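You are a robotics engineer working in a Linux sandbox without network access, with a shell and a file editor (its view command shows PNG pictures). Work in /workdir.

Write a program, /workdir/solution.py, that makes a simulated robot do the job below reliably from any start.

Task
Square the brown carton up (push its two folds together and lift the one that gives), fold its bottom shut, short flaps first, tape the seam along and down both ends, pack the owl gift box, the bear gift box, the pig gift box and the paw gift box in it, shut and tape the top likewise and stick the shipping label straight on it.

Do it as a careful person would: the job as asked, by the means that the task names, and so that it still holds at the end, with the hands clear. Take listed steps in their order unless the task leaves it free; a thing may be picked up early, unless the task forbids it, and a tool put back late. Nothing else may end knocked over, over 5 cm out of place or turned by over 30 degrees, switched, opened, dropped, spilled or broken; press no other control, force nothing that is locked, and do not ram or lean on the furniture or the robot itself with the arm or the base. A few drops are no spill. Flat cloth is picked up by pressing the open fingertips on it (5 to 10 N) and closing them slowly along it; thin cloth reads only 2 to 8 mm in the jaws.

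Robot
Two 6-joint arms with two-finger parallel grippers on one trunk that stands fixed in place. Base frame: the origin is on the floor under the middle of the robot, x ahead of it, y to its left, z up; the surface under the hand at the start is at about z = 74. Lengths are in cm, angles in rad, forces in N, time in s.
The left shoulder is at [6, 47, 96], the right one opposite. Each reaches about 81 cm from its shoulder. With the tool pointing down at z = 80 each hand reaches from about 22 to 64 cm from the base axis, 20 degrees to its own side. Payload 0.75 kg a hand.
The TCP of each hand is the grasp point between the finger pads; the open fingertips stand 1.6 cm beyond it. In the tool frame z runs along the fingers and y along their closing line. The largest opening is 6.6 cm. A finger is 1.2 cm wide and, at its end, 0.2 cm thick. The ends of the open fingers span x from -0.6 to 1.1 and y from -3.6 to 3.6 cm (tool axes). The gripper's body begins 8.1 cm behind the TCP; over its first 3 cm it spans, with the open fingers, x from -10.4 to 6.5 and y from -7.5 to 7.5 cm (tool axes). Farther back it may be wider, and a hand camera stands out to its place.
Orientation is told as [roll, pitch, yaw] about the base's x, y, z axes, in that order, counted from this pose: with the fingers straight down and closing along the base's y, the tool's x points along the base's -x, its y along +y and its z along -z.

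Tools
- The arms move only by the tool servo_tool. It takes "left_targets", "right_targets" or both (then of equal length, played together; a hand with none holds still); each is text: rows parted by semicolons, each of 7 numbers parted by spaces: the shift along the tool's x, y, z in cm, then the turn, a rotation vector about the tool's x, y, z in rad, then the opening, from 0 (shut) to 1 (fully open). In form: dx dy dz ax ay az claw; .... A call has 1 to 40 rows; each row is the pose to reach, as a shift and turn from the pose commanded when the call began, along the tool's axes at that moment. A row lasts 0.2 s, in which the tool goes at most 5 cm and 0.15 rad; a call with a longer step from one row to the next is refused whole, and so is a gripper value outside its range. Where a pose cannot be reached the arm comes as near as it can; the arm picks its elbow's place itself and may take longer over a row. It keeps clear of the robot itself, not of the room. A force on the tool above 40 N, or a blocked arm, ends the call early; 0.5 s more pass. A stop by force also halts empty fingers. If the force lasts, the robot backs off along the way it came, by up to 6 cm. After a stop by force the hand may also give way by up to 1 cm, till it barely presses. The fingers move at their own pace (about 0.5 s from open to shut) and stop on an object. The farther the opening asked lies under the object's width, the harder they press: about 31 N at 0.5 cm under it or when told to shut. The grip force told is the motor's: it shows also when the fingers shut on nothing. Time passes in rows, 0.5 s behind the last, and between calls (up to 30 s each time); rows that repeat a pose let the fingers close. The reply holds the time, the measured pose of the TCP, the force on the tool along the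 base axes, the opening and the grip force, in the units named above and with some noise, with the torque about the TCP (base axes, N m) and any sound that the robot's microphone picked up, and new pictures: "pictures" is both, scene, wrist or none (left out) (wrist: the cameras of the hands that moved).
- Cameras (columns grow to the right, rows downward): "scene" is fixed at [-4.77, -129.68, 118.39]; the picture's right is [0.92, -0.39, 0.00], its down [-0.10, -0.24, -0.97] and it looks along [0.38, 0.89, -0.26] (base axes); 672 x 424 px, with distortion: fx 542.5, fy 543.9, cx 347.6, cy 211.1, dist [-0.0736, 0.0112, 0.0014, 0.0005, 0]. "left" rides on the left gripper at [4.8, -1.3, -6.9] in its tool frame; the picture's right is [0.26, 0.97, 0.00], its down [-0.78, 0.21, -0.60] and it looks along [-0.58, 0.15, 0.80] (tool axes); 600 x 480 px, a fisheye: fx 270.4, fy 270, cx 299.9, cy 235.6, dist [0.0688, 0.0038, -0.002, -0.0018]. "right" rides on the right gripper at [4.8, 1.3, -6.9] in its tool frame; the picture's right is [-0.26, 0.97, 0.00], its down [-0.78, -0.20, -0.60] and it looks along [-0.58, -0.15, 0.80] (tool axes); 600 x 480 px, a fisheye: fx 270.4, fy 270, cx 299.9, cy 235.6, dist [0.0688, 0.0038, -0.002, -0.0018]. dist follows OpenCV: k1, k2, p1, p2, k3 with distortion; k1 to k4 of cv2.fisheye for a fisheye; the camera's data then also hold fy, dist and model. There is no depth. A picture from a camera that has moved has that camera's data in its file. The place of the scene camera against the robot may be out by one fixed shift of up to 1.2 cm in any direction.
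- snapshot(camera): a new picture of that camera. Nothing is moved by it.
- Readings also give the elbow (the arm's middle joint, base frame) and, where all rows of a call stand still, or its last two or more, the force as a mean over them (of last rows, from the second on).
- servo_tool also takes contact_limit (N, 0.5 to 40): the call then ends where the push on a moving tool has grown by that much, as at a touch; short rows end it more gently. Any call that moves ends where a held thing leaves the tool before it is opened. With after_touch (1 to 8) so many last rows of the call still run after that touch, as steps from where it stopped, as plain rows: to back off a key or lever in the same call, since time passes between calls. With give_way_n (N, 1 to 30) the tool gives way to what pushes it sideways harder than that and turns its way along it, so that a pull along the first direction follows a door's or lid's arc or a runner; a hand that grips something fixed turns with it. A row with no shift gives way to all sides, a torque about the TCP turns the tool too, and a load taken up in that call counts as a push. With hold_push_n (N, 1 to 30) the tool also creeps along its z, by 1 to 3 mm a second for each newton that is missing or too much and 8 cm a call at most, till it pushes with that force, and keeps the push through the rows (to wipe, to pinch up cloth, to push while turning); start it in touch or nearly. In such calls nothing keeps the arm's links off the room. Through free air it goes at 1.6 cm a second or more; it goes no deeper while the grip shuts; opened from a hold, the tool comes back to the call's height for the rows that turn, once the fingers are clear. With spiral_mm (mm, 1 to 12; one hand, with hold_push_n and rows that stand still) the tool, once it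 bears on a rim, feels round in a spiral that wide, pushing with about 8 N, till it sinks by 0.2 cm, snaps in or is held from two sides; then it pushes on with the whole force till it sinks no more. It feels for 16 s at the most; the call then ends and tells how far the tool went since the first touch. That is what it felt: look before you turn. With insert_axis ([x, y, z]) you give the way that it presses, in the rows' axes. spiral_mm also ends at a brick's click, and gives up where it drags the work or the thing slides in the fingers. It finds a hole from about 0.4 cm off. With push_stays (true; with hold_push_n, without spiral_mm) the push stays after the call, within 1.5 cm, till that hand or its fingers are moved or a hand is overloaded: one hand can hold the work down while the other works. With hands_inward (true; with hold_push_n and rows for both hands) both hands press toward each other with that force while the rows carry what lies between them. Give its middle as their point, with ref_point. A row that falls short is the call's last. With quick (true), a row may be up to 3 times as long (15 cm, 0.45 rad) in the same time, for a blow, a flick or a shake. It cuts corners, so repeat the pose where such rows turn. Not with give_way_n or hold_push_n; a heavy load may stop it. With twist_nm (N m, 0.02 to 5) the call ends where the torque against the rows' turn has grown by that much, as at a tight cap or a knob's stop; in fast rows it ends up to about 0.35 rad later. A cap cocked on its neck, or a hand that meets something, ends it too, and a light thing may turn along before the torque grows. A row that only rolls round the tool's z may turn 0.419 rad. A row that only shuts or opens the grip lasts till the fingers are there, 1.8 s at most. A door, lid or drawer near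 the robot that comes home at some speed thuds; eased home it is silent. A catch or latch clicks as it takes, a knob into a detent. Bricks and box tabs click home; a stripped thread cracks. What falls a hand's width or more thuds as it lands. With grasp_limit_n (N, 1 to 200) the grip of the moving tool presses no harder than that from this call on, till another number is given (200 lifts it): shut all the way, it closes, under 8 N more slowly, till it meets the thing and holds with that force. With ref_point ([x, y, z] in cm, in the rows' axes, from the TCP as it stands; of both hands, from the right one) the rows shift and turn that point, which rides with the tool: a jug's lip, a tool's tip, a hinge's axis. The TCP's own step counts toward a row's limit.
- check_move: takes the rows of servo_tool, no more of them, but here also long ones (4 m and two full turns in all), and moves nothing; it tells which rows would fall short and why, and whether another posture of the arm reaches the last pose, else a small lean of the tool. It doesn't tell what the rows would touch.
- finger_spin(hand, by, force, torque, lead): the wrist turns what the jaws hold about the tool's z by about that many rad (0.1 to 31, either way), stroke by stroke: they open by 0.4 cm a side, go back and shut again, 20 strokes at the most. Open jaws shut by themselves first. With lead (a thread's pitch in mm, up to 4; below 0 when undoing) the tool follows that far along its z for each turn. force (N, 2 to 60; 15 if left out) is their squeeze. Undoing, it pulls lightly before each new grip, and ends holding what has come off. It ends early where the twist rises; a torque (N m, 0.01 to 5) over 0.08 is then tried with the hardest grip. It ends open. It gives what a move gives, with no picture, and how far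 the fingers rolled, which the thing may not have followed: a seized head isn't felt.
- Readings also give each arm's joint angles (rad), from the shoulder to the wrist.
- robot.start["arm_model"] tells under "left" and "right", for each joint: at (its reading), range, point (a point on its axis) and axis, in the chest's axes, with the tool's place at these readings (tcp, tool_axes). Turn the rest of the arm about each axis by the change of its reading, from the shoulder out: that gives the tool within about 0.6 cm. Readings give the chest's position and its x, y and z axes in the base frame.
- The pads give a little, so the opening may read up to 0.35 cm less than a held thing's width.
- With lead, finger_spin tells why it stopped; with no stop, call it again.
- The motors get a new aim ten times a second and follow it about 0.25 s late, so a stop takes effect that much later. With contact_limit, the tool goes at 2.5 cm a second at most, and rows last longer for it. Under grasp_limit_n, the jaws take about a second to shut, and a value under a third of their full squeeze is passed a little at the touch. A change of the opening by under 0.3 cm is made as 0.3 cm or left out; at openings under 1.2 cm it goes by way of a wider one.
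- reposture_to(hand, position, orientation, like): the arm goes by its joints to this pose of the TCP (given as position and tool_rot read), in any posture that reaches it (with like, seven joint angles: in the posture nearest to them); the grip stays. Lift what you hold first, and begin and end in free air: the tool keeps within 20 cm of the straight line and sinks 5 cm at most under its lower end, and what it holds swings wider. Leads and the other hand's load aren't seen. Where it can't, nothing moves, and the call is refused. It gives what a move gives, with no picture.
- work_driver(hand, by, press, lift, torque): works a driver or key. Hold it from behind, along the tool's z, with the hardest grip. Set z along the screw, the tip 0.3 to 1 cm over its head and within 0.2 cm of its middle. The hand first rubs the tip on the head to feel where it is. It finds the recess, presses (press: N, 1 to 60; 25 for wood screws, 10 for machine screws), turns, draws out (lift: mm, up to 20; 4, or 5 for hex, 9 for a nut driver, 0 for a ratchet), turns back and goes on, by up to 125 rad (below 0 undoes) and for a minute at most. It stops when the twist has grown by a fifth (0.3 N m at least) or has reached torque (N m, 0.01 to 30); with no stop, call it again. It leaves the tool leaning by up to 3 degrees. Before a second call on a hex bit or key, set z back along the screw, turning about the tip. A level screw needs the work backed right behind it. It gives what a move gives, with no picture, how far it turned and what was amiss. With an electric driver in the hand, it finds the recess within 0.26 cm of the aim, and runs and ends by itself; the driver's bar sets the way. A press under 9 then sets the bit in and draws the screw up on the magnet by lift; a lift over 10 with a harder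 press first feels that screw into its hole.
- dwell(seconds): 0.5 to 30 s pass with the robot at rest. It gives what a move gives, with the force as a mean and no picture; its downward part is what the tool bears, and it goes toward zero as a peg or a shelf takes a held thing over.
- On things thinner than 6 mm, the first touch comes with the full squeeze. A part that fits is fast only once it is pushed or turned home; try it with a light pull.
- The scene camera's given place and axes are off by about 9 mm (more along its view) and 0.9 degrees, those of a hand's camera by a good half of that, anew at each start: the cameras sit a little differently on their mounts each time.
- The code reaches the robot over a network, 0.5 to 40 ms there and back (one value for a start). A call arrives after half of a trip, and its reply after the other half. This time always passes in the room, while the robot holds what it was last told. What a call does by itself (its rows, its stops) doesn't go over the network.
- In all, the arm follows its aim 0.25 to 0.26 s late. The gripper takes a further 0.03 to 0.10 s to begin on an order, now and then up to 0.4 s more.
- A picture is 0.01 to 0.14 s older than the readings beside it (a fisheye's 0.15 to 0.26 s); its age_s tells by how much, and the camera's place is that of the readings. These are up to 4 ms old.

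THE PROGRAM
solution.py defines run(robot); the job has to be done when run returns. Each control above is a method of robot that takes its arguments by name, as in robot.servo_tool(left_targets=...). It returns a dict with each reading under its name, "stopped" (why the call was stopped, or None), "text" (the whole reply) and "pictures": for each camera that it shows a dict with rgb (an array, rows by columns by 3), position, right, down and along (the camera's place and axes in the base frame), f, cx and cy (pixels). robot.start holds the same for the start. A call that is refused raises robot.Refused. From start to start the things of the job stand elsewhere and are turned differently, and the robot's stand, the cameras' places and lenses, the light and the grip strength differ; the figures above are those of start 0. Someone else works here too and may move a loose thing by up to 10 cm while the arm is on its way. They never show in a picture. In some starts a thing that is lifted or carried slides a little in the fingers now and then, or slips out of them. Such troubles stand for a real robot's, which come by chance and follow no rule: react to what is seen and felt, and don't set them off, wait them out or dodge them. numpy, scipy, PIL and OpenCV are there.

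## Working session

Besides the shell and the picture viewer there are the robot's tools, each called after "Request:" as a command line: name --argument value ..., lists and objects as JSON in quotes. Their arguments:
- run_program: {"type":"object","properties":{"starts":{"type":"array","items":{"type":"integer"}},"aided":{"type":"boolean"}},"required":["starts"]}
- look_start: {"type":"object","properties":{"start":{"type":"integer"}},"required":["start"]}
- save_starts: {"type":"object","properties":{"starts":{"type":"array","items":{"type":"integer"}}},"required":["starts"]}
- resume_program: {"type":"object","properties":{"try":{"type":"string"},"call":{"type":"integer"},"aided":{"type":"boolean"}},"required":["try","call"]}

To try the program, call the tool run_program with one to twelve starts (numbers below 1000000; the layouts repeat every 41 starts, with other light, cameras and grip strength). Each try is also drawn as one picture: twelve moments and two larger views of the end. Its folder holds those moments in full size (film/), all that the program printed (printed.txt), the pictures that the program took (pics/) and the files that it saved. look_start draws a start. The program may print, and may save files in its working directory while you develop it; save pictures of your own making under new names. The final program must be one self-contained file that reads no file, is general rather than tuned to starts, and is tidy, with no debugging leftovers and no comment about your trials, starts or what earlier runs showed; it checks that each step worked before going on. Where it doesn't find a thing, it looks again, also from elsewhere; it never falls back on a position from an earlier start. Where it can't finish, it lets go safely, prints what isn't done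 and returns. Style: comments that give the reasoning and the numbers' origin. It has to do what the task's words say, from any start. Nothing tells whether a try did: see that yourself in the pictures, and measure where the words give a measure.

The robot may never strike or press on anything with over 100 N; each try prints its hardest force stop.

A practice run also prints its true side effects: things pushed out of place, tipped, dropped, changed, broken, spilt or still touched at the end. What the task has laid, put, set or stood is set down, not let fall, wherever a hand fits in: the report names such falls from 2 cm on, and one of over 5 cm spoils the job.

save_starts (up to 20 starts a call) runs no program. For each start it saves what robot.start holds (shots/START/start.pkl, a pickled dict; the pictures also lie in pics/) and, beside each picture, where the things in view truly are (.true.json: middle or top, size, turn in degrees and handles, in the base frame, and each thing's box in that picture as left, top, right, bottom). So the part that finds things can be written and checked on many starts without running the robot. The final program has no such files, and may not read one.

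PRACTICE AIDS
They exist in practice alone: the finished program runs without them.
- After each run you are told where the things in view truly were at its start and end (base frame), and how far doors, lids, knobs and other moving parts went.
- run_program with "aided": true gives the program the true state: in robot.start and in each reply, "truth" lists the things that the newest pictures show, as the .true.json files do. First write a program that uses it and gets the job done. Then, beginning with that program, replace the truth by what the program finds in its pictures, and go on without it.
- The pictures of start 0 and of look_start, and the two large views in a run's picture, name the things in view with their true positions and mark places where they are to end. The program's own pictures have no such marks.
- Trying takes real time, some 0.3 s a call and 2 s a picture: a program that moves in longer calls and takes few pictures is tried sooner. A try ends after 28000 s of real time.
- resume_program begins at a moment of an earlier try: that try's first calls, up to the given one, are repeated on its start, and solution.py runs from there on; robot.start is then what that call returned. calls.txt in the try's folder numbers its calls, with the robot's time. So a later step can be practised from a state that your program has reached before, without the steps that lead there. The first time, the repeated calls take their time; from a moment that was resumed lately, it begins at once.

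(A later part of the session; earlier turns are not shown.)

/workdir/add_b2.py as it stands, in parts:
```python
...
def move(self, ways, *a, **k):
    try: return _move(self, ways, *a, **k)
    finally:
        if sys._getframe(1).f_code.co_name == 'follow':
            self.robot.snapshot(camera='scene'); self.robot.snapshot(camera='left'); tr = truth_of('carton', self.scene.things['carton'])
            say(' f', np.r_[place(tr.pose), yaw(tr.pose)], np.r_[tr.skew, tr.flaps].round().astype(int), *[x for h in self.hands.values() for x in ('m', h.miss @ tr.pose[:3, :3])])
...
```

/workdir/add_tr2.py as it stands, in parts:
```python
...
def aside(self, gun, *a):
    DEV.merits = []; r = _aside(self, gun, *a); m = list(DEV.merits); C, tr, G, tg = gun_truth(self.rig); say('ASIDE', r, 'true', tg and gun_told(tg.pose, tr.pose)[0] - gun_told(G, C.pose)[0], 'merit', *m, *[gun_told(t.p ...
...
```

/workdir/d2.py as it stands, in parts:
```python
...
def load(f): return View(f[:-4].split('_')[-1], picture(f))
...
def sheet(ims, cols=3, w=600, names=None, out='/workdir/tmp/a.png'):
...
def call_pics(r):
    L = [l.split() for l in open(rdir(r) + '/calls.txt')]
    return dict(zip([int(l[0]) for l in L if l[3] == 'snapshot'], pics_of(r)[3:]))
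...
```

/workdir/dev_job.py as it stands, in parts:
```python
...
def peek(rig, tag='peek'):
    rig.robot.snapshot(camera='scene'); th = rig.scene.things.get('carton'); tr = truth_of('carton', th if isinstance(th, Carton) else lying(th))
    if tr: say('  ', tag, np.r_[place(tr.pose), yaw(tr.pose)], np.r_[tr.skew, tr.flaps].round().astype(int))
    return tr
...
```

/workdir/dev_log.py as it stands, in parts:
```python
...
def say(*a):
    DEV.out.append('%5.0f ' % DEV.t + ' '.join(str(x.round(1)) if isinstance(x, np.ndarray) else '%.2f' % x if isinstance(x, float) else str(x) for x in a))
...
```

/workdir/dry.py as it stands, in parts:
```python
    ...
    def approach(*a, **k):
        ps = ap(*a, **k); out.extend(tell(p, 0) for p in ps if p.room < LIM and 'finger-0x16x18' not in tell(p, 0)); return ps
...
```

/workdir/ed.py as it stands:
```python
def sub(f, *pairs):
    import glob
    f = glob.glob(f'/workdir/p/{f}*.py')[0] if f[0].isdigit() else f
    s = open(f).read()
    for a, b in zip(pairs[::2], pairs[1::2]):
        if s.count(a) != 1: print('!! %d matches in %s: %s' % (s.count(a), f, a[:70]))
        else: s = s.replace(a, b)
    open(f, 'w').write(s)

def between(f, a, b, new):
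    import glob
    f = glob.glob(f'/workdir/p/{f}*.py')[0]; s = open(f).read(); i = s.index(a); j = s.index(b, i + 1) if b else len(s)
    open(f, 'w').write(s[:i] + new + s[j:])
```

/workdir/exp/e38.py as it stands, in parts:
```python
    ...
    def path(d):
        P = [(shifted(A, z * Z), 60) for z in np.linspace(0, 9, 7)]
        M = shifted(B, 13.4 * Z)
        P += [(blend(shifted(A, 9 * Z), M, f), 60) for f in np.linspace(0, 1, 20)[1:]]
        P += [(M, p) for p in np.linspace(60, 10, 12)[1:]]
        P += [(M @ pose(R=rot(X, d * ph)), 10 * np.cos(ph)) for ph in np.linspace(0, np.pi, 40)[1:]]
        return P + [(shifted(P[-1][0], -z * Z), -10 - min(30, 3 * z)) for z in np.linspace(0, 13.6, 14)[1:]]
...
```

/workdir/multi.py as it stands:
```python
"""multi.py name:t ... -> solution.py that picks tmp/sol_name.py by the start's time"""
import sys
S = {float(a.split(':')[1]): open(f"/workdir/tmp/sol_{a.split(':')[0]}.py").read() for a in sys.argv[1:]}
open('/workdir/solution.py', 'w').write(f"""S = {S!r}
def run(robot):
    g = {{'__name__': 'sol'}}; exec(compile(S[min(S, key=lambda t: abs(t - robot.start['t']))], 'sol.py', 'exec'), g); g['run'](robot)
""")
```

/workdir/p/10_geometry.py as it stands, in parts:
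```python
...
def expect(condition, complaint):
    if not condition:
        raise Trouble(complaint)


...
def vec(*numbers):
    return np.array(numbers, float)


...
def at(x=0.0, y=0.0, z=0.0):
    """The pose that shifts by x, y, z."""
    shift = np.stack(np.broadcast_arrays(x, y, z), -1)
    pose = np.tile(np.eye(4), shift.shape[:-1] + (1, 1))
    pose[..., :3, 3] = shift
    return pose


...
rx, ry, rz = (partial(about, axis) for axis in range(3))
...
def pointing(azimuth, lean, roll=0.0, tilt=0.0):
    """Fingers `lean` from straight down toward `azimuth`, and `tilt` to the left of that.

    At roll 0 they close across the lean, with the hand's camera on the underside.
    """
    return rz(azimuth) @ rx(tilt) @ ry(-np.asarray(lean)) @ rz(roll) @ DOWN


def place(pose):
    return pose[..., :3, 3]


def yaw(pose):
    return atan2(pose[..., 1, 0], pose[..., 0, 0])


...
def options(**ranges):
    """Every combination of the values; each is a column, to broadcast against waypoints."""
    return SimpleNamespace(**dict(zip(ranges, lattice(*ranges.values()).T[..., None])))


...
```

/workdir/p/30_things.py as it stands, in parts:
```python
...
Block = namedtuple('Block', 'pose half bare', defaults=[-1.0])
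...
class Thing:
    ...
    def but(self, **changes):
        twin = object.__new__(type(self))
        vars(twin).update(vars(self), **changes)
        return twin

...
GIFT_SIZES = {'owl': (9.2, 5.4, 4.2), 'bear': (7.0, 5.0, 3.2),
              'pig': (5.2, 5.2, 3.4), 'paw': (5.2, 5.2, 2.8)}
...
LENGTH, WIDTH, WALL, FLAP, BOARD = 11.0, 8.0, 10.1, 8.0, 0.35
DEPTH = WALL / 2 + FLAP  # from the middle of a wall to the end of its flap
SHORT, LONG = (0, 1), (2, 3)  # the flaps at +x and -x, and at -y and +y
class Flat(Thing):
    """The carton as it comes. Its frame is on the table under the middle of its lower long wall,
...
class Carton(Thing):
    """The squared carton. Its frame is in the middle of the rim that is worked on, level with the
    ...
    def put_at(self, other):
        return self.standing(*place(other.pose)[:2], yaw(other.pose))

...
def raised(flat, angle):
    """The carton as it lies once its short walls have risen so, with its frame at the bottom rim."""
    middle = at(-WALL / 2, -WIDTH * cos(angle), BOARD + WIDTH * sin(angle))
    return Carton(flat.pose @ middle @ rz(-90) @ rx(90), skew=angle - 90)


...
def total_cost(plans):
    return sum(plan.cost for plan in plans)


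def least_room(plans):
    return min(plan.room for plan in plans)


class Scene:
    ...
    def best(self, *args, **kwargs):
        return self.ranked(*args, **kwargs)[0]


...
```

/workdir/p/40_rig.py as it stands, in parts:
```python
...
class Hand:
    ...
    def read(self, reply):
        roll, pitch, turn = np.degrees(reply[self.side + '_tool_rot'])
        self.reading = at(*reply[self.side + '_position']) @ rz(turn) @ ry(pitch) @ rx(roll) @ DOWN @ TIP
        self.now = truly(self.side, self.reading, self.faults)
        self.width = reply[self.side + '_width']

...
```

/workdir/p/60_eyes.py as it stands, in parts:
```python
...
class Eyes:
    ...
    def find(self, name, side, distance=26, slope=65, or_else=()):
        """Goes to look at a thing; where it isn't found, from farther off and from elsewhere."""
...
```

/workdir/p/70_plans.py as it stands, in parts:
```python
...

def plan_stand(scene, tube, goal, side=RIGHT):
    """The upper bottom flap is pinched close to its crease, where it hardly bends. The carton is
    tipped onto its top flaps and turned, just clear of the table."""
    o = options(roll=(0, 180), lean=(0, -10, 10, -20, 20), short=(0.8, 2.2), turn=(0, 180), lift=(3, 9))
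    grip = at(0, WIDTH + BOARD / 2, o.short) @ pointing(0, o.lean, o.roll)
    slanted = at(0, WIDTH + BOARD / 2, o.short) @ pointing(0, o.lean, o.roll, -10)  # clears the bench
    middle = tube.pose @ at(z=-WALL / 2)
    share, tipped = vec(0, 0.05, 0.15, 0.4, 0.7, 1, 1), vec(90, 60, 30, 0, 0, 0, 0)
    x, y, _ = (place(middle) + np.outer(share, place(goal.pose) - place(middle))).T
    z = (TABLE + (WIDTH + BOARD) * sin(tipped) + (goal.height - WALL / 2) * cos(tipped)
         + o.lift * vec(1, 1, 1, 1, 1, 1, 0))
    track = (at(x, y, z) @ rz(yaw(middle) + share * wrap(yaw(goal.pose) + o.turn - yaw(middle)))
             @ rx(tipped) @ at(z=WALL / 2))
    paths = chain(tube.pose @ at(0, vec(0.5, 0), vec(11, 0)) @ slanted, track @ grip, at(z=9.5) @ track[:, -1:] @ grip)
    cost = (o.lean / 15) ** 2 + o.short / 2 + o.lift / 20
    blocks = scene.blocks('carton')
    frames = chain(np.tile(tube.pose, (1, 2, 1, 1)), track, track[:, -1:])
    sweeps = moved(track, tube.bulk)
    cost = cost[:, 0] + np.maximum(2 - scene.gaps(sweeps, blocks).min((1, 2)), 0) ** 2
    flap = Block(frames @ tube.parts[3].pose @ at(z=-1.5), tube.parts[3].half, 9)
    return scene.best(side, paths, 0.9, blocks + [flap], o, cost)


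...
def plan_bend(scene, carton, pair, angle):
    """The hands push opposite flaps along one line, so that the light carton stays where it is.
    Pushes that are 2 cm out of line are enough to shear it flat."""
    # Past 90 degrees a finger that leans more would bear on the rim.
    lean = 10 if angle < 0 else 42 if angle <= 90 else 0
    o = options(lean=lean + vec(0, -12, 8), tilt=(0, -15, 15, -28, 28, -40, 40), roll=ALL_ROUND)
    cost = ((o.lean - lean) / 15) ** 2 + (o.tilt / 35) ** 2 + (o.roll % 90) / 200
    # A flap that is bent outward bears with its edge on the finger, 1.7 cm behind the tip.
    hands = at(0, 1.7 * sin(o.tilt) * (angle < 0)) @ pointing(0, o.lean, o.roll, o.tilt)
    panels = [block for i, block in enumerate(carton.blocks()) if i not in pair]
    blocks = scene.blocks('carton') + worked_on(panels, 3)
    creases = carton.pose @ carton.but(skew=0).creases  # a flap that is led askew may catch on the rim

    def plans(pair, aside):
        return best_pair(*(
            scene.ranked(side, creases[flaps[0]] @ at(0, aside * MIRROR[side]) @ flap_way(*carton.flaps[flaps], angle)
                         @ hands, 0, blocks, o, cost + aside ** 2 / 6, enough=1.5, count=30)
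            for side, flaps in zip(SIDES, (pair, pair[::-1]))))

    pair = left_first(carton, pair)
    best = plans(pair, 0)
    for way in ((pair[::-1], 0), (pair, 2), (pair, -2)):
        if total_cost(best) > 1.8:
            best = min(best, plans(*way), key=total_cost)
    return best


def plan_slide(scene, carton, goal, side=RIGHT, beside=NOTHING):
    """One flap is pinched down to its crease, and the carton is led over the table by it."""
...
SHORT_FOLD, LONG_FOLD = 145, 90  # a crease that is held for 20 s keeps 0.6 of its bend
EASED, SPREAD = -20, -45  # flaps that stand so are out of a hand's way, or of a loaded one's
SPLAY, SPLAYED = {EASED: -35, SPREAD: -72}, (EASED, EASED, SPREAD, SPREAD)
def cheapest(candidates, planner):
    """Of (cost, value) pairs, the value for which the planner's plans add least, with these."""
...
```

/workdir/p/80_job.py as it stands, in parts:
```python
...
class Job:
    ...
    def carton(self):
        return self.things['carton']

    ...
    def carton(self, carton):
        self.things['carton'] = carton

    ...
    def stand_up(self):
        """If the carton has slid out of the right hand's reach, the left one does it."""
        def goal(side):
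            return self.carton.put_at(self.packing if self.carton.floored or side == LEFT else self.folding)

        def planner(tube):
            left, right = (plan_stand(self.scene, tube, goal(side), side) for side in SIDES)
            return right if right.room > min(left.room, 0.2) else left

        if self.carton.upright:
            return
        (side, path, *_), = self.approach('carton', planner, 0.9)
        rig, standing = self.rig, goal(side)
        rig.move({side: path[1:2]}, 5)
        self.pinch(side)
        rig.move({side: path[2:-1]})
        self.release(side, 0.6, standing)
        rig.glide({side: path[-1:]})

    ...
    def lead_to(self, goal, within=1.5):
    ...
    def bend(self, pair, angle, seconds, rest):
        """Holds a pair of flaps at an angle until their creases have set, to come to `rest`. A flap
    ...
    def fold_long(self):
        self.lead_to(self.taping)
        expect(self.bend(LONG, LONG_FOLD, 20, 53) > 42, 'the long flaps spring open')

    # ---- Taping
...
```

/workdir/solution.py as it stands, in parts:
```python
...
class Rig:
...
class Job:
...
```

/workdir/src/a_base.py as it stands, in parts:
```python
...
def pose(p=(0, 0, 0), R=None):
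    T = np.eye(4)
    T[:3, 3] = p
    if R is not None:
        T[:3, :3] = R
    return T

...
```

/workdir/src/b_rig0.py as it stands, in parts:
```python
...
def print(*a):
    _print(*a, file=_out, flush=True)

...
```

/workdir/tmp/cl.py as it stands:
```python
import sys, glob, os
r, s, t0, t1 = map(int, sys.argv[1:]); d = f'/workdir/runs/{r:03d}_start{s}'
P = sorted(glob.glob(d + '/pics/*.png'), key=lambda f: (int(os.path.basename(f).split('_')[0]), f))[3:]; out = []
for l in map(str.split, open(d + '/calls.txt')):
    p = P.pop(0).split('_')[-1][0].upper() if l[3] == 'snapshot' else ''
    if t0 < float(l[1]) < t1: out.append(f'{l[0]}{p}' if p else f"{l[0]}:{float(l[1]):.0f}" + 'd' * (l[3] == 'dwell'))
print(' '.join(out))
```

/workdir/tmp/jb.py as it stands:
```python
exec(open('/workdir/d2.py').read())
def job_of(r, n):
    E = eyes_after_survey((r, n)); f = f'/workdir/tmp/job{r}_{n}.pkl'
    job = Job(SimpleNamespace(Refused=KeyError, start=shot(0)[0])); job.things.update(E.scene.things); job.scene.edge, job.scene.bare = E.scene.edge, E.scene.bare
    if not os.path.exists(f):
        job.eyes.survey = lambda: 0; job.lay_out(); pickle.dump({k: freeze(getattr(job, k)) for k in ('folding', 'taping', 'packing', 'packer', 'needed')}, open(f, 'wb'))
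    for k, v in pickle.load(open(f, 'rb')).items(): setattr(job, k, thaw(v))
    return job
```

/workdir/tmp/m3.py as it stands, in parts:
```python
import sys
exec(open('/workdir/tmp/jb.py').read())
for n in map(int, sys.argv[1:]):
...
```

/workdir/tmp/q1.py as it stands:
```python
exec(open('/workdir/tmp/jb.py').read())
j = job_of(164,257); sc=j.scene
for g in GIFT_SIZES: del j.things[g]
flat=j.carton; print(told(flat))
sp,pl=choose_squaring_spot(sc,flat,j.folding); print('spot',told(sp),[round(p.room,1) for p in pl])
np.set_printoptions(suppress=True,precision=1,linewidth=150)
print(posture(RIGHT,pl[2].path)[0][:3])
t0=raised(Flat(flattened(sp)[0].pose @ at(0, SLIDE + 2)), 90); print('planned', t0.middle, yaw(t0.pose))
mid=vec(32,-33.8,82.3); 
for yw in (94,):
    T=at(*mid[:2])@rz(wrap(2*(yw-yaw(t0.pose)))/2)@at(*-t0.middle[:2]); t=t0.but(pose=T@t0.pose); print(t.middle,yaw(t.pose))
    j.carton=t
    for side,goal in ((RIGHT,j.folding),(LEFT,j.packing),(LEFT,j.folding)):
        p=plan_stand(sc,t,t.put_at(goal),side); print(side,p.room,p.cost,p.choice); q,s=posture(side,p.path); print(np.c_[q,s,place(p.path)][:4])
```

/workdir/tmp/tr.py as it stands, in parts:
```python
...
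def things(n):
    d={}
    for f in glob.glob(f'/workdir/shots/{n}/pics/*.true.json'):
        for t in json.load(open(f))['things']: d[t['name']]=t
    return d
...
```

```bash
cd /workdir && export OMP_NUM_THREADS=1 OPENBLAS_NUM_THREADS=1 && sed -i 's/print(told(flat))/0/; s/told(sp)/place(sp.pose),yaw(sp.pose)/' tmp/q1.py && python3 tmp/q1.py; grep -n "^FIXED" -B3 -A6 p/30_things.py; grep -n "^REACH\|^UPPER_ARM\|^CRANK" p/20_arm.py; python3 - <<'E'
import pickle,glob
f=sorted(glob.glob('/workdir/shots/*/start.pkl'))[0]
s=pickle.load(open(f,'rb')); import numpy as np
m=s['arm_model']['right']; 
print({k:(v if k not in('joints',) else [np.degrees(j['range']).round(0) for j in v]) for k,v in m.items()} if isinstance(m,dict) else m)
E
```

```text
spot [ 32.79 -23.86  74.03] 0.3222436511549556 [np.float64(0.4), np.float64(1.6), np.float64(1.3), np.float64(1.5), np.float64(2.0)]
[[113.6  20.2 135.4 -64.8  90.2  67.7]
 [ 90.8  19.2 140.3 -86.1  80.9  69.2]
 [ 91.5   7.9 139.9 -89.   90.6  57.8]]
planned [ 30.4 -21.1  82.4] -89.67782883317089
[ 32.  -33.8  82.4] -86.0
right -0.5283782876868286 29.15307521850588 namespace(roll=np.float64(180.0), lean=np.float64(20.0), short=np.float64(0.8), turn=np.float64(0.0), lift=np.float64(3.0), _why=<function ranked.<locals>.why at 0x7f2d27651ee0>, _name='stand')
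[[115.7  14.2 151.8 -47.2  90.1  76.2  20.5  17.5 -34.8  91. ]
 [ 83.7  14.9 154.  -78.5  82.8  75.5  19.4  28.5 -34.   90.5]
 [ 84.5  16.3 154.  -79.6  91.8  80.5  19.4  28.5 -34.   93.5]
 [ 65.9 -12.  133.6 -64.9  77.   18.   29.2  33.3 -32.5 100.8]]
left -9.0 396.57937095970493 namespace(roll=np.float64(180.0), lean=np.float64(10.0), short=np.float64(2.2), turn=np.float64(180.0), lift=np.float64(3.0), _why=<function ranked.<locals>.why at 0x7f2d27650720>, _name='stand')
[[  97.9   79.6   11.3  -80.2   91.5 -177.    80.1   16.1  -34.9   91. ]
 [  90.    80.    11.3  -80.3   83.7 -177.9   78.6   27.1  -34.1   90.5]
 [  90.2   80.5   11.3  -90.2   84.2 -178.2   78.7   27.1  -34.1   93.5]
 [  84.5   67.    11.3  -58.3   84.4  168.9   79.    31.9  -32.9  101.5]]
left -9.0 397.6508403951048 namespace(roll=np.float64(180.0), lean=np.float64(0.0), short=np.float64(2.2), turn=np.float64(0.0), lift=np.float64(3.0), _why=<function ranked.<locals>.why at 0x7f2d27651260>, _name='stand')
[[  97.6   79.6   11.3  -79.7  101.3 -177.1   83.9   16.1  -34.9   91. ]
 [  90.1   79.9   11.3  -80.    93.8 -178.    82.4   27.1  -34.1   90.5]
 [  90.3   80.4   11.3  -89.9   94.3 -178.3   82.4   27.1  -34.1   93.5]
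 [  84.5   67.    11.3  -59.    88.7  165.7   80.3   32.1  -32.4  101.5]]
278-# ==== The room that is left =======================================================================
279-
280-# The robot's own bench, the arms' feet and the post behind them.
281:FIXED = [Block(at(-2.5, 0, 80.3), vec(20.5, 60, 3)), Block(at(-22, 3, 125), vec(5, 9, 45)),
282-         Block(at(5, 47, 88), vec(9, 9, 5)), Block(at(5, -47, 88), vec(9, 9, 5))]
283-TABLE_TOP = Block(at(50, 0, TABLE - 50), vec(200, 200, 50))
284-MAP_X, MAP_Y = np.arange(10, 95, 0.5), np.arange(-95, 70, 0.5)
285-
286-# One way of doing a step: the hand and its waypoints, the least clearance on the way, how much is
287-# wrong with it in all, the balls that it sweeps, and the values of the options that it took.
10:UPPER_ARM, CRANK, FOREARM = np.hypot(30, 6), atan2(6, 30), 30.0
11:REACH = 60.0  # shoulder to wrist; the arm is straight at 60.6
{'at': [0.23841, 0.0014, 0.0, 1.69681, -0.00209, 1.46067, 0.23579], 'range': [[-3.05433, 3.05433], [-1.81514, 1.22173], [0.0, 0.0], [0.03491, 3.10669], [-3.05433, 3.05433], [-1.8326, 2.19911], [-3.05433, 3.05433]], 'point': [[6.0, -47.0, -4.81], [6.0, -47.0, 0.0], [6.0, -47.0, 0.0], [11.82, -45.58, 29.99], [31.1, -40.9, 27.45], [40.74, -38.56, 26.18], [40.57, -38.62, 15.71]], 'axis': [[0.0, 0.0, 1.0], [-0.2362, 0.9717, 0.0], [0.0, 0.0, 0.0], [-0.2362, 0.9717, 0.0], [0.9638, 0.2343, -0.127], [-0.2364, 0.9716, -0.002], [-0.0163, -0.006, -0.9998]], 'slides': [False, False, False, False, False, False, False], 'tcp': [40.42, -38.68, 6.21], 'tool_axes': [[-0.9999, -0.0021, 0.0156], [-0.0022, 1.0, -0.006], [-0.0155, -0.006, -0.9999]]}
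```

```bash
cd /workdir && export OMP_NUM_THREADS=1 OPENBLAS_NUM_THREADS=1; python3 tmp/cl.py 164 257 340 460; cat > tmp/v5.py <<'E'
exec(open('/workdir/d2.py').read())
P = call_pics((164,257)); ks=[k for k in sorted(P) if k<=220][-9:]; fs=[P[k] for k in ks]
Q = call_pics((164,261)); fs+= [np.array(Image.open(Q[k]).convert('RGB'))[190:350,a:a+200] for k,a in ((225,200),(229,290),(233,290))]
sheet(fs,4,400,[str(k) for k in ks]+['261']*3)
E
python3 tmp/v5.py; sed -n '169,183p' p/70_plans.py; sed -n '/^def cheapest/,/^def carton_spots/p' p/70_plans.py;  sed -n '/^def shortfall/,/^def \|^class /p' p/30_things.py
```

```text
178:343 179:349 180:350d 181L 182R 183S 184:353 185:353 186:356 187:357 188:364 189:370 190:371 191:372d 192R 193S 194:380 195:387 196:388d 197L 198R 199S 200:390 201:392 202:394 203:396 204:398 205:400 206:401 207:406 208:409 209:415 210:416 211:421 212:425 213:441d 214:446 215:448 216:454 217:456 218:457d 219R 220S
def on_arc(angle):
    """Where the right fold is, in the flat carton's frame, when the short walls have risen so."""
    return at(0, -LENGTH - 2 * WIDTH * cos(angle), BOARD / 2 + 2 * WIDTH * sin(angle))


SLIDE = 0.8  # about as much as hand and carton may be off against each other
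OVERBEND = 133  # creases spring back by some 45 degrees, and the walls' go no further than 135


def hardest_squeeze(flat):
    """The right arm stops as blocked once a push bends its first joint by about 7 degrees."""
    lever = abs(apply(inv(flat.pose), [SHOULDER[RIGHT]])[0, 0])
    return min(625 / lever, 15)


def cheapest(candidates, planner):
    """Of (cost, value) pairs, the value for which the planner's plans add least, with these."""
    lowest, choice = np.inf, None
    for cost, value in sorted(candidates, key=lambda candidate: candidate[0]):
        plans, more = [], iter(planner(value))
        while cost < lowest - 0.3:
            plan = next(more, None)
            if plan is None:
                lowest, choice = cost, (value, plans)
            else:
                plans.append(plan)
                cost += plan.cost
    expect(choice, 'there is no room for the carton on the table')
    return choice


def carton_spots(scene, carton, xs, ys, azimuths, inside):
def shortfall(room, enough):
    """What too little clearance costs; a collision costs far more."""
    return np.maximum(enough - room, 0) ** 2 + 30 * np.maximum(0.1 - room, 0)


def total_cost(plans):
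```

View /workdir/tmp/a.png

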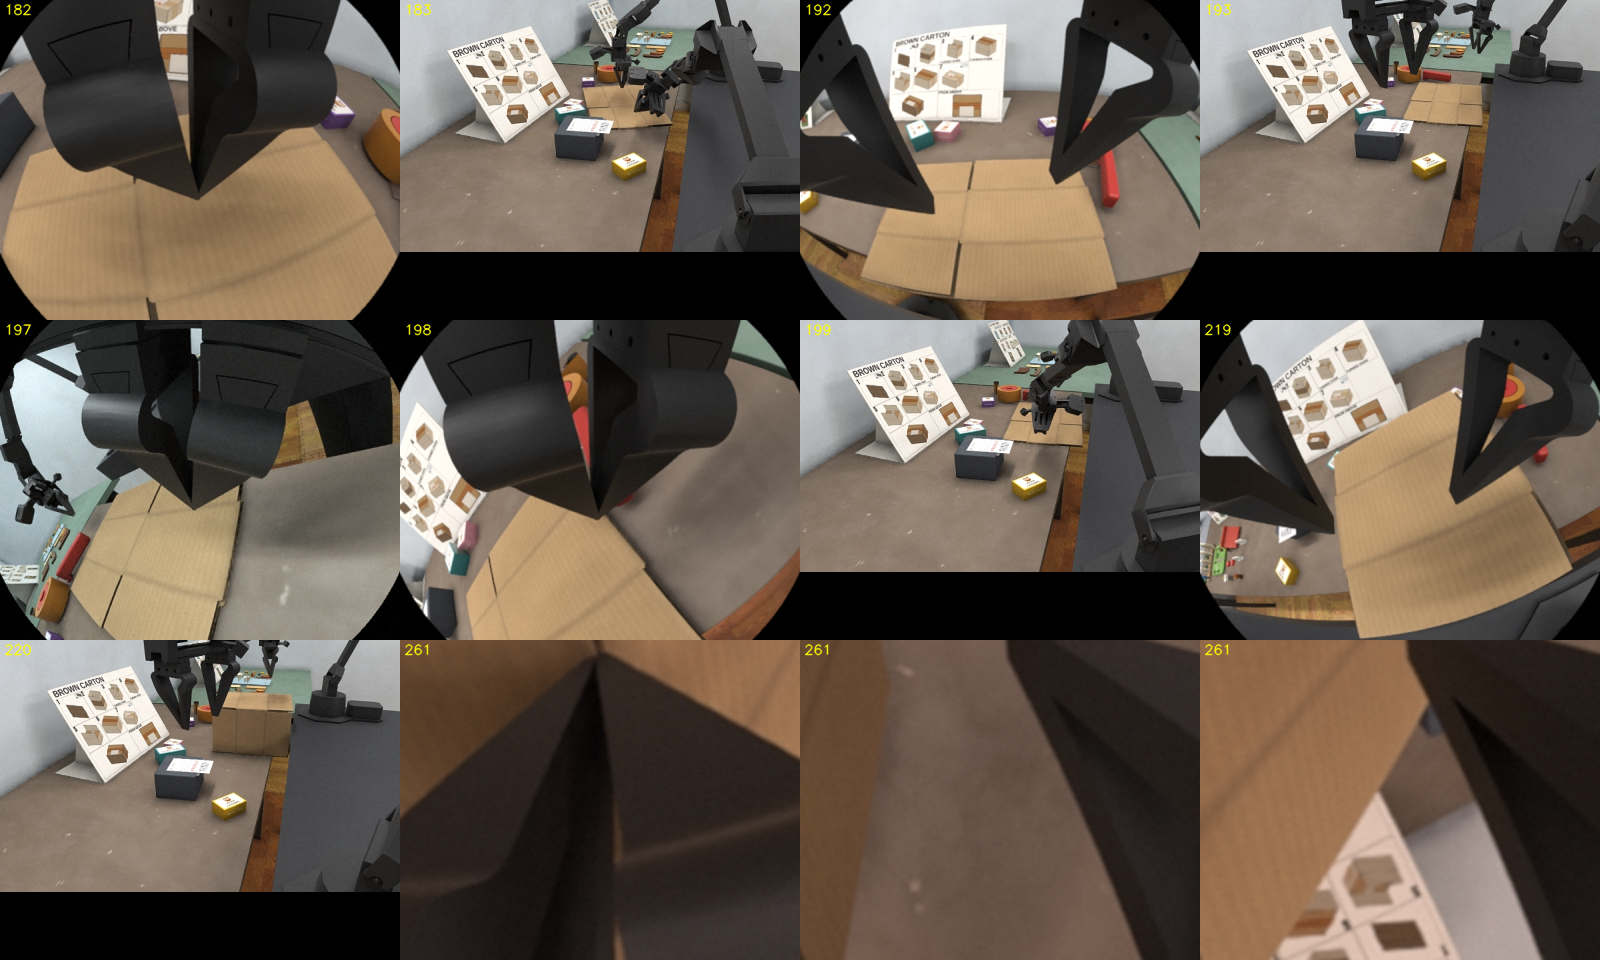

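```bash
cd /workdir && export OMP_NUM_THREADS=1 OPENBLAS_NUM_THREADS=1 && cat > tmp/e.py <<'E'
from ed import *
sub('70', '''def plan_stand(scene, tube, goal, side=RIGHT):''', '''def plan_shove(scene, tube, by):
    """Open fingertips push the lying carton by the middle of its right wall, so that it goes straight."""
    o, middle = options(lean=(35, 45, 55), roll=(0, 180)), tube.pose @ at(z=-WALL / 2)
    track = at(*place(middle)) @ rz(yaw(middle)) @ at(-by * vec(0, 0, 0.5, 1, 1))
    paths = track @ at(LENGTH + vec(5, 3, 0.5, 0.5, 5), 0, vec(11, 0, 0, 0, 11)) @ pointing(180, o.lean, o.roll)
    blocks = [*scene.blocks('carton'), Block(track, vec(LENGTH, DEPTH, WIDTH), 5)]
    return scene.best(RIGHT, paths, 1.0, blocks, o, ((o.lean - 45) / 15) ** 2)


def plan_stand(scene, tube, goal, side=RIGHT):''')
sub('80', '''        """If the carton has slid out of the right hand's reach, the left one does it."""
''', '''        """If the carton has slid out of the right hand's reach, the left one does it. If it lies too
        close before the right arm's foot, it is first pushed aside."""
''', '''        if self.carton.upright:
            return
        (side, path, *_), = self.approach('carton', planner, 0.9)
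''', '''        def shoved(by):
            return self.carton.but(pose=self.carton.pose @ at(-by))

        if self.carton.upright:
            return
        if (here := planner(self.carton)).room < 0.2:
            by, plans = cheapest([(by / 5, by) for by in (6, 10, 14)],
                                 lambda by: (plan_shove(self.scene, self.carton, by), planner(shoved(by))))
            if least_room(plans) > 0.2 and total_cost(plans) < here.cost:
                plan, = self.approach('carton', lambda tube: plan_shove(self.scene, tube, by), 1.0)
                self.rig.move({RIGHT: plan.path[1:]}, 5)
                self.carton = shoved(by)
                self.eyes.find('carton', RIGHT, 30, 60)
        (side, path, *_), = self.approach('carton', planner, 0.9)
''', '''        self.lead_to(self.taping)
        expect(self.bend(LONG, LONG_FOLD, 20, 53) > 42, 'the long flaps spring open')
''', '''        """A long flap that doesn't give may have caught a short one's corner, which is then pushed free."""
        self.lead_to(self.taping)
        if np.ptp(self.carton.flaps[list(LONG)]) > 35:
            self.bend(SHORT, FREED, 5, 90)
        expect(self.bend(LONG, LONG_FOLD, 20, 53) > 42, 'the long flaps spring open')
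''')
sub('70', '''EASED, SPREAD = -20''', '''FREED = 115  # so far a short flap can be pushed between long ones that aren't splayed
EASED, SPREAD = -20''')
E
PYTHONPATH=. python3 tmp/e.py
cat > tmp/q1.py <<'E'
exec(open('/workdir/tmp/jb.py').read())
j = job_of(164,257); sc=j.scene
for g in GIFT_SIZES: del j.things[g]
t=raised(Flat(at(32,-34.2,74)@rz(4)), 93); j.carton=t; print(t.middle)
for by in (6,10,14):
    s=t.but(pose=t.pose@at(-by)); p=plan_shove(sc,t,by); q=plan_stand(sc,s,t.put_at(j.folding)); print(by,s.middle,p.room,p.cost,p.choice.lean,p.choice.roll,q.room,q.cost)
print(place(p.path)); print(p.path[1])
E
cat > tmp/q2.py <<'E'
exec(open('/workdir/tmp/jb.py').read())
j = job_of(164,259); sc=j.scene
for g in GIFT_SIZES: del j.things[g]
print(SHORT,LONG)
for f in ((91,91,53,2),(91,91,2,53)):
  c=Carton(None,f,False).put_at(j.taping); j.carton=c; print(place(c.pose@c.creases).round(1))
  for a in (105,115,125,145):
    ps=plan_bend(sc,c,SHORT,a); print(f,a,[(round(p.room,1),round(p.cost,1),p.choice.lean,p.choice.tilt,p.choice.roll) for p in ps])
E
(python3 tmp/q1.py > tmp/q1.txt 2>&1 & python3 tmp/q2.py 2>&1 | sed 's/np.float64//g'; wait); cat tmp/q1.txt; cat tmp/mk3.sh
```

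```text
(0, 1) (2, 3)
[[ 28.1  -6.1  91.8]
 [ 43.9 -21.9  91.8]
 [ 41.8  -8.2  92.1]
 [ 30.2 -19.8  92.1]]
(91, 91, 53, 2) 105 [((-1.6), (63.0), (8.0), (-28.0), (-180.0)), ((0.6), (1.5), (8.0), (-15.0), (90.0))]
(91, 91, 53, 2) 115 [((-1.9), (75.1), (8.0), (-40.0), (0.0)), ((0.5), (2.2), (8.0), (0.0), (90.0))]
(91, 91, 53, 2) 125 [((-1.9), (73.8), (8.0), (-28.0), (135.0)), ((-0.0), (11.2), (8.0), (0.0), (90.0))]
(91, 91, 53, 2) 145 [((-2.1), (91.5), (8.0), (-15.0), (-180.0)), ((-0.2), (22.3), (-12.0), (-28.0), (-90.0))]
[[ 28.1  -6.1  91.8]
 [ 43.9 -21.9  91.8]
 [ 41.8  -8.2  92.1]
 [ 30.2 -19.8  92.1]]
(91, 91, 2, 53) 105 [((-0.3), (17.7), (8.0), (-15.0), (90.0)), ((-0.2), (15.7), (0.0), (0.0), (135.0))]
(91, 91, 2, 53) 115 [((-0.3), (21.9), (8.0), (-15.0), (90.0)), ((-0.4), (20.8), (8.0), (-15.0), (-90.0))]
(91, 91, 2, 53) 125 [((-0.5), (38.6), (8.0), (-15.0), (90.0)), ((-0.4), (21.8), (8.0), (-15.0), (-90.0))]
(91, 91, 2, 53) 145 [((-0.5), (45.8), (8.0), (-28.0), (-90.0)), ((-1.8), (74.7), (0.0), (15.0), (135.0))]
[ 29.63 -33.95  82.34]
6 [ 29.21 -27.96  82.34] 2.613308738608493 0.0 45.0 180.0 1.318358163697144 8.601342432284115
10 [ 28.93 -23.97  82.34] 2.613308738608499 0.0 45.0 180.0 1.3183581636971298 9.701740799619618
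14 [ 28.65 -19.98  82.34] 2.613308738608493 0.0 45.0 180.0 1.318358163697144 10.71447553416257
[[ 33.09 -49.74  93.34]
 [ 32.95 -47.75  82.34]
 [ 32.28 -38.27  82.34]
 [ 31.8  -31.29  82.34]
 [ 32.11 -35.78  93.34]]
[[ -0.05   1.    -0.05  32.95]
 [  0.71   0.07   0.71 -47.75]
 [  0.71  -0.    -0.71  82.34]
 [  0.     0.     0.     1.  ]]
cd /workdir; export OMP_NUM_THREADS=1 OPENBLAS_NUM_THREADS=1
python3 mkf.py 156 285 139 3 3 'Flat(at(33,5,TABLE)@rz(10))' add_tr2.py >/dev/null && cp solution.py tmp/sol_a.py && python3 mkf.py 156 279 316 7 7 'C(taping,90,90,53,53)' add_tr2.py >/dev/null && cp solution.py tmp/sol_b.py && python3 mkf.py 156 280 299 7 7 'C(taping,90,90,53,53)' add_tr2.py > /dev/null && cp solution.py tmp/sol_c.py && python3 multi.py a:290 b:862 c:738
```

```bash
cd /workdir && export OMP_NUM_THREADS=1 OPENBLAS_NUM_THREADS=1 && cat > tmp/e.py <<'E'
from ed import *
sub('70', '''            best = min(best, plans(*way), key=total_cost)
    return best
''', '''            best = min(best, plans(*way), key=total_cost)
    if least_room(best) < 0 and angle > 90:  # a long flap may hang over the middle
        best = min(best, plans(pair, 4), plans(pair, -4), key=total_cost)
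    return best
''')
E
PYTHONPATH=. python3 tmp/e.py; python3 tmp/q2.py 2>&1 | sed 's/np.float64//g' | grep '^('; cat multi.py; sed -n '296,297p;292,293p' runs/164_start259/calls.txt; sed -n '218,220p' runs/164_start257/calls.txt; cat add_b2.py; tail -32 dev_job.py
```

```text
(0, 1) (2, 3)
(91, 91, 53, 2) 105 [((-0.3), (26.2), (8.0), (-28.0), (90.0)), ((0.2), (5.0), (8.0), (15.0), (135.0))]
(91, 91, 53, 2) 115 [((-0.6), (38.7), (8.0), (-28.0), (90.0)), ((0.3), (6.8), (8.0), (0.0), (90.0))]
(91, 91, 53, 2) 125 [((-0.8), (46.0), (8.0), (-28.0), (90.0)), ((-0.2), (17.9), (8.0), (0.0), (90.0))]
(91, 91, 53, 2) 145 [((-2.1), (91.5), (8.0), (-15.0), (-180.0)), ((-0.2), (22.3), (-12.0), (-28.0), (-90.0))]
(91, 91, 2, 53) 105 [((-0.3), (17.7), (8.0), (-15.0), (90.0)), ((-0.2), (15.7), (0.0), (0.0), (135.0))]
(91, 91, 2, 53) 115 [((-0.3), (21.9), (8.0), (-15.0), (90.0)), ((-0.4), (20.8), (8.0), (-15.0), (-90.0))]
(91, 91, 2, 53) 125 [((-0.5), (38.6), (8.0), (-15.0), (90.0)), ((-0.4), (21.8), (8.0), (-15.0), (-90.0))]
(91, 91, 2, 53) 145 [((-0.5), (45.8), (8.0), (-28.0), (-90.0)), ((-1.8), (74.7), (0.0), (15.0), (135.0))]
"""multi.py name:t ... -> solution.py that picks tmp/sol_name.py by the start's time"""
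import sys
S = {float(a.split(':')[1]): open(f"/workdir/tmp/sol_{a.split(':')[0]}.py").read() for a in sys.argv[1:]}
open('/workdir/solution.py', 'w').write(f"""S = {S!r}
def run(robot):
    g = {{'__name__': 'sol'}}; exec(compile(S[min(S, key=lambda t: abs(t - robot.start['t']))], 'sol.py', 'exec'), g); g['run'](robot)
""")
292 616.2 s snapshot
293 624.7 s servo_tool
296 625.8 s snapshot
297 631.5 s servo_tool
218 456.9 s dwell
219 456.9 s snapshot
220 456.9 s snapshot

def splay(self, *a): raise SystemError('enough')
Job.splay = splay
_reach = Job.reach
def reach(self, *a, **k):
    r = _reach(self, *a, **k); say(*map(tell, r)); return r
Job.reach = reach
import sys
_move = Rig.move
def move(self, ways, *a, **k):
    try: return _move(self, ways, *a, **k)
    finally:
        if sys._getframe(1).f_code.co_name == 'follow':
            self.robot.snapshot(camera='scene'); self.robot.snapshot(camera='left'); tr = truth_of('carton', self.scene.things['carton'])
            say(' f', np.r_[place(tr.pose), yaw(tr.pose)], np.r_[tr.skew, tr.flaps].round().astype(int), *[x for h in self.hands.values() for x in ('m', h.miss @ tr.pose[:3, :3])])
Rig.move = move
Eyes.__init__ = einit
_steps = Job.steps
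def steps(job):
    if RESUME: restore(job, pickle.loads(zlib.decompress(RESUME)))
    def wrapped(k, title, step):
        def go():
            DEV.states.setdefault(k, save(job)); say('==', k, title)
            try: step()
            except job.troubles as e: say('TROUBLE', e, '<', ' '.join(f'{f.name}:{f.lineno}' for f in traceback.extract_tb(e.__traceback__)[1:-1])); raise
        return title, go
    return [wrapped(k, *s) for k, s in enumerate(_steps(job), 1) if FIRST <= k <= LAST]
Job.steps = steps
_run = run
def run(robot): dev_run(Proxy(robot), _run)
def watch(cls, name, fmt=lambda self, r, *a, **k: [r]):
    f = getattr(cls, name)
    def g(self, *a, **k):
        r = f(self, *a, **k); o = fmt(self, r, *a, **k)
        if o is not None: say(' ', name, *o)
        return r
    setattr(cls, name, g)
def peek(rig, tag='peek'):
    rig.robot.snapshot(camera='scene'); th = rig.scene.things.get('carton'); tr = truth_of('carton', th if isinstance(th, Carton) else lying(th))
    if tr: say('  ', tag, np.r_[place(tr.pose), yaw(tr.pose)], np.r_[tr.skew, tr.flaps].round().astype(int))
    return tr
watch(Rig, 'wait', lambda self, r, s: peek(self, 'held') and None if s > 5 and not QUIET else None)
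watch(Eyes, 'sees_tape', lambda self, r, *a: None if r == 1 else [r, a])
_let_go = Job.let_go
def let_go(self):
    try: _let_go(self)
    except Exception as e: say('LET GO', repr(e), '<', ' '.join(f'{f.name}:{f.lineno}' for f in traceback.extract_tb(e.__traceback__)[1:-1])); raise
Job.let_go = let_go
```

```bash
cd /workdir && export OMP_NUM_THREADS=1 OPENBLAS_NUM_THREADS=1 && cat > add_c1.py <<'E'

def let_go(self): raise SystemError('enough')
Job.let_go = let_go
_wait2 = Rig.wait
def wait(self, s):
    _wait2(self, s)
    if s == 5: peek(self, 'freed')
Rig.wait = wait
_bend = Job.bend
def bend(self, *a):
    say('bend', a, self.carton.flaps.round()); peek(self.rig); r = _bend(self, *a); peek(self.rig); return r
Job.bend = bend
E
python3 mkf.py 164 259 292 6 6 'C(taping,90,90,53,2)' add_c1.py >/dev/null && cp solution.py tmp/sol_a.py && python3 mkf.py 164 257 220 4 4 'raised(Flat(at(32,-34.2,74)@rz(4)), 93)' add_c1.py >/dev/null && cp solution.py tmp/sol_b.py && python3 multi.py a:616 b:457
```

```text
(no output)
```

Request:
resume_program --try "164_start259" --call 292 --aided true

```text
start 259: the program ran to its end; ended at 734 s after 53 calls; force stops 0; side effects: none; picture: runs/165_start259/film.png
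truly, at the start (base frame, cm): brown carton middle [36.3, -23.8, 74.2], turned -82.0 degrees; owl gift box middle [43.2, 9.7, 76.1], turned 14.0 degrees; brown carton inside top [31.9, -24.4, 82.3], turned -82.0 degrees; bear gift box middle [42.0, 22.0, 75.6], turned 56.0 degrees; pig gift box middle [45.0, -3.2, 75.7], turned -63.0 degrees; paw gift box middle [32.4, 5.5, 75.4], turned -32.0 degrees; shipping label middle [56.0, 1.1, 81.5], turned -83.0 degrees; brown carton left wall middle [35.9, -20.8, 74.8], turned to 2.0 degrees (shut 90.0, open 0.0); brown carton left bottom flap middle [27.2, -22.0, 74.8], turned to 0.0 degrees (shut 90.0, open 0.0); brown carton front bottom flap middle [27.3, -25.1, 74.2], turned to 0.0 degrees (shut 90.0, open 0.0); brown carton left top flap middle [44.6, -19.6, 74.8], turned to 0.0 degrees (shut 90.0, open 0.0); brown carton front top flap middle [45.4, -22.5, 74.2], turned to 0.0 degrees (shut 90.0, open 0.0); brown carton back wall middle [38.6, -39.6, 75.1], turned to 178.0 degrees (shut 90.0, open 0.0); brown carton back bottom flap middle [29.5, -40.9, 75.1], turned to 0.0 degrees (shut 90.0, open 0.0); brown carton back top flap middle [47.6, -38.4, 75.1], turned to 0.0 degrees (shut 90.0, open 0.0); brown carton right wall middle [39.0, -42.6, 74.5], turned to 2.0 degrees (shut 90.0, open 0.0)
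truly, at the end (base frame, cm): brown carton middle [45.2, -4.0, 87.1], turned 139.0 degrees; owl gift box middle [56.3, 25.5, 76.1], turned 20.0 degrees; bear gift box middle [42.3, 31.9, 75.6], turned 40.0 degrees; pig gift box middle [32.6, 26.1, 75.7], turned -130.0 degrees; paw gift box middle [58.5, 39.5, 75.4], turned -30.0 degrees; shipping label middle [56.0, 1.1, 81.5], turned -83.0 degrees; brown carton front bottom flap middle [43.2, -6.3, 94.9], turned to 48.7 degrees (shut 90.0, open 0.0); brown carton right bottom flap middle [34.2, -5.4, 91.7], turned to 91.6 degrees (shut 90.0, open 0.0); brown carton back bottom flap middle [34.2, -15.9, 96.3], turned to 2.0 degrees (shut 90.0, open 0.0); brown carton right wall middle [31.2, -2.6, 87.1], turned to 88.2 degrees (shut 90.0, open 0.0); brown carton left bottom flap middle [45.1, -14.6, 91.7], turned to 92.3 degrees (shut 90.0, open 0.0); brown carton back wall middle [34.1, -16.0, 87.1], turned to 91.8 degrees (shut 90.0, open 0.0); brown carton left wall middle [48.1, -17.4, 87.1], turned to 88.2 degrees (shut 90.0, open 0.0); brown carton right top flap middle [31.2, -2.6, 78.4], turned to -1.3 degrees (shut 90.0, open 0.0); brown carton front top flap middle [45.1, -4.2, 78.0], turned to 3.0 degrees (shut 90.0, open 0.0); brown carton back top flap middle [34.1, -16.0, 78.0], turned to 0.9 degrees (shut 90.0, open 0.0)
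truly, parts that move: brown carton left wall turns from 90 (shut) to 0 (open) degrees: 2 at the start, 2 to 135 on the way, 88.2 at the end; brown carton left bottom flap turns from 90 (shut) to 0 (open) degrees: 0 at the start, 0 to 152.2 on the way, 92.3 at the end; brown carton front bottom flap turns from 90 (shut) to 0 (open) degrees: 0 at the start, -47.6 to 85.7 on the way, 48.7 at the end; brown carton left top flap turns from 90 (shut) to 0 (open) degrees: 0 at the start, 0 to 1.5 on the way, 1.4 at the end; brown carton front top flap turns from 90 (shut) to 0 (open) degrees: 0 at the start, -1.2 to 7.8 on the way, 3 at the end; brown carton back wall turns from 90 (shut) to 0 (open) degrees: 178 at the start, 45 to 178 on the way, 91.8 at the end; brown carton back bottom flap turns from 90 (shut) to 0 (open) degrees: 0 at the start, -33.2 to 2.3 on the way, 2 at the end; brown carton back top flap turns from 90 (shut) to 0 (open) degrees: 0 at the start, -12.6 to 5.1 on the way, 0.9 at the end
Could not fold the long bottom flaps: the long flaps spring open
```

```bash
cd /workdir; cut -c1-220 runs/165_start259/out.txt | tail -40
```

```text
  616 == 6 fold the long bottom flaps
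  619 #0 see carton ls 1.02 err [-0.4 -0.1  0.  -0. ] [ 0 -5 -4  0 -1] true [ 41.   -6.2  92.1 138.1] [ -2  92  92  40 -13]
  630 #1 see carton rs 1.01 err [-0.5 -0.1 -0.  -0.9] [ 1  1 -4 -1 -2] true [ 41.   -6.2  92.1 138.1] [ -2  92  92  40 -13]
  634   width 0.24 miss [ 0.   0.1 -0. ]
  649 #2 see carton ls 1.04 err [-0.4  0.1  0.1 -0.5] [ 0 -5  1  0  0] true [ 36.2 -13.9  92.1 135.2] [ -2  92  92  40 -14]
  649 bend ((0, 1), 115, 5, 90) [ 87.  93.  40. -14.]
  649    peek [ 36.2 -13.9  92.1 135.2] [ -2  92  92  40 -14]
  659 #3 see carton lrs 0.92 err [-0.4 -0.   0.1 -0.4] [0 0 2 0 0] true [ 36.2 -13.9  92.1 135.2] [ -2  92  92  40 -14]
  659    bend/l -0.7 rail-0x22x8@11 lean=8 tilt=-28 roll=90
  659    bend/r 0.2 rail-0x22x8@11 lean=8 tilt=-15 roll=90
  669    freed [ 37.  -12.6  92.1 136.4] [ -1 127 106  56 -25]
  682 #4 see carton ls 1.04 err [-0.4  0.   0.1 -0.5] [ 0 -6 -2  0 -1] true [ 36.4 -13.4  92.1 137.5] [ -2  92  93  40 -17]
  682    peek [ 36.4 -13.4  92.1 137.5] [ -2  92  93  40 -17]
  682 bend ((2, 3), 90, 20, 53) [ 86.  91.  40. -18.]
  682    peek [ 36.4 -13.4  92.1 137.5] [ -2  92  93  40 -17]
  690 #5 see carton lrs 1.01 err [-0.4  0.   0.  -0.2] [ 0 -2 -2  0 -1] true [ 36.4 -13.4  92.1 137.5] [ -2  92  93  40 -17]
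  690    bend/l 0.5 reach@0 lean=42 tilt=28 roll=-90
  718    held [ 40.7  -9.   92.1 139.3] [-2 92 93 86  2]
  729 #6 see carton ls 1.02 err [-0.3  0.1  0.1 -0.2] [ 0 -5  0  1 -1] true [ 39.6 -10.   92.1 138.8] [-2 92 92 49  2]
  729    peek [ 39.6 -10.   92.1 138.8] [-2 92 92 49  2]
  729 TROUBLE the long flaps spring open < fold_long:2574
  729 SystemError('enough') < let_go:3077
  729 real 131 s, 31 calls, 23 pictures
```

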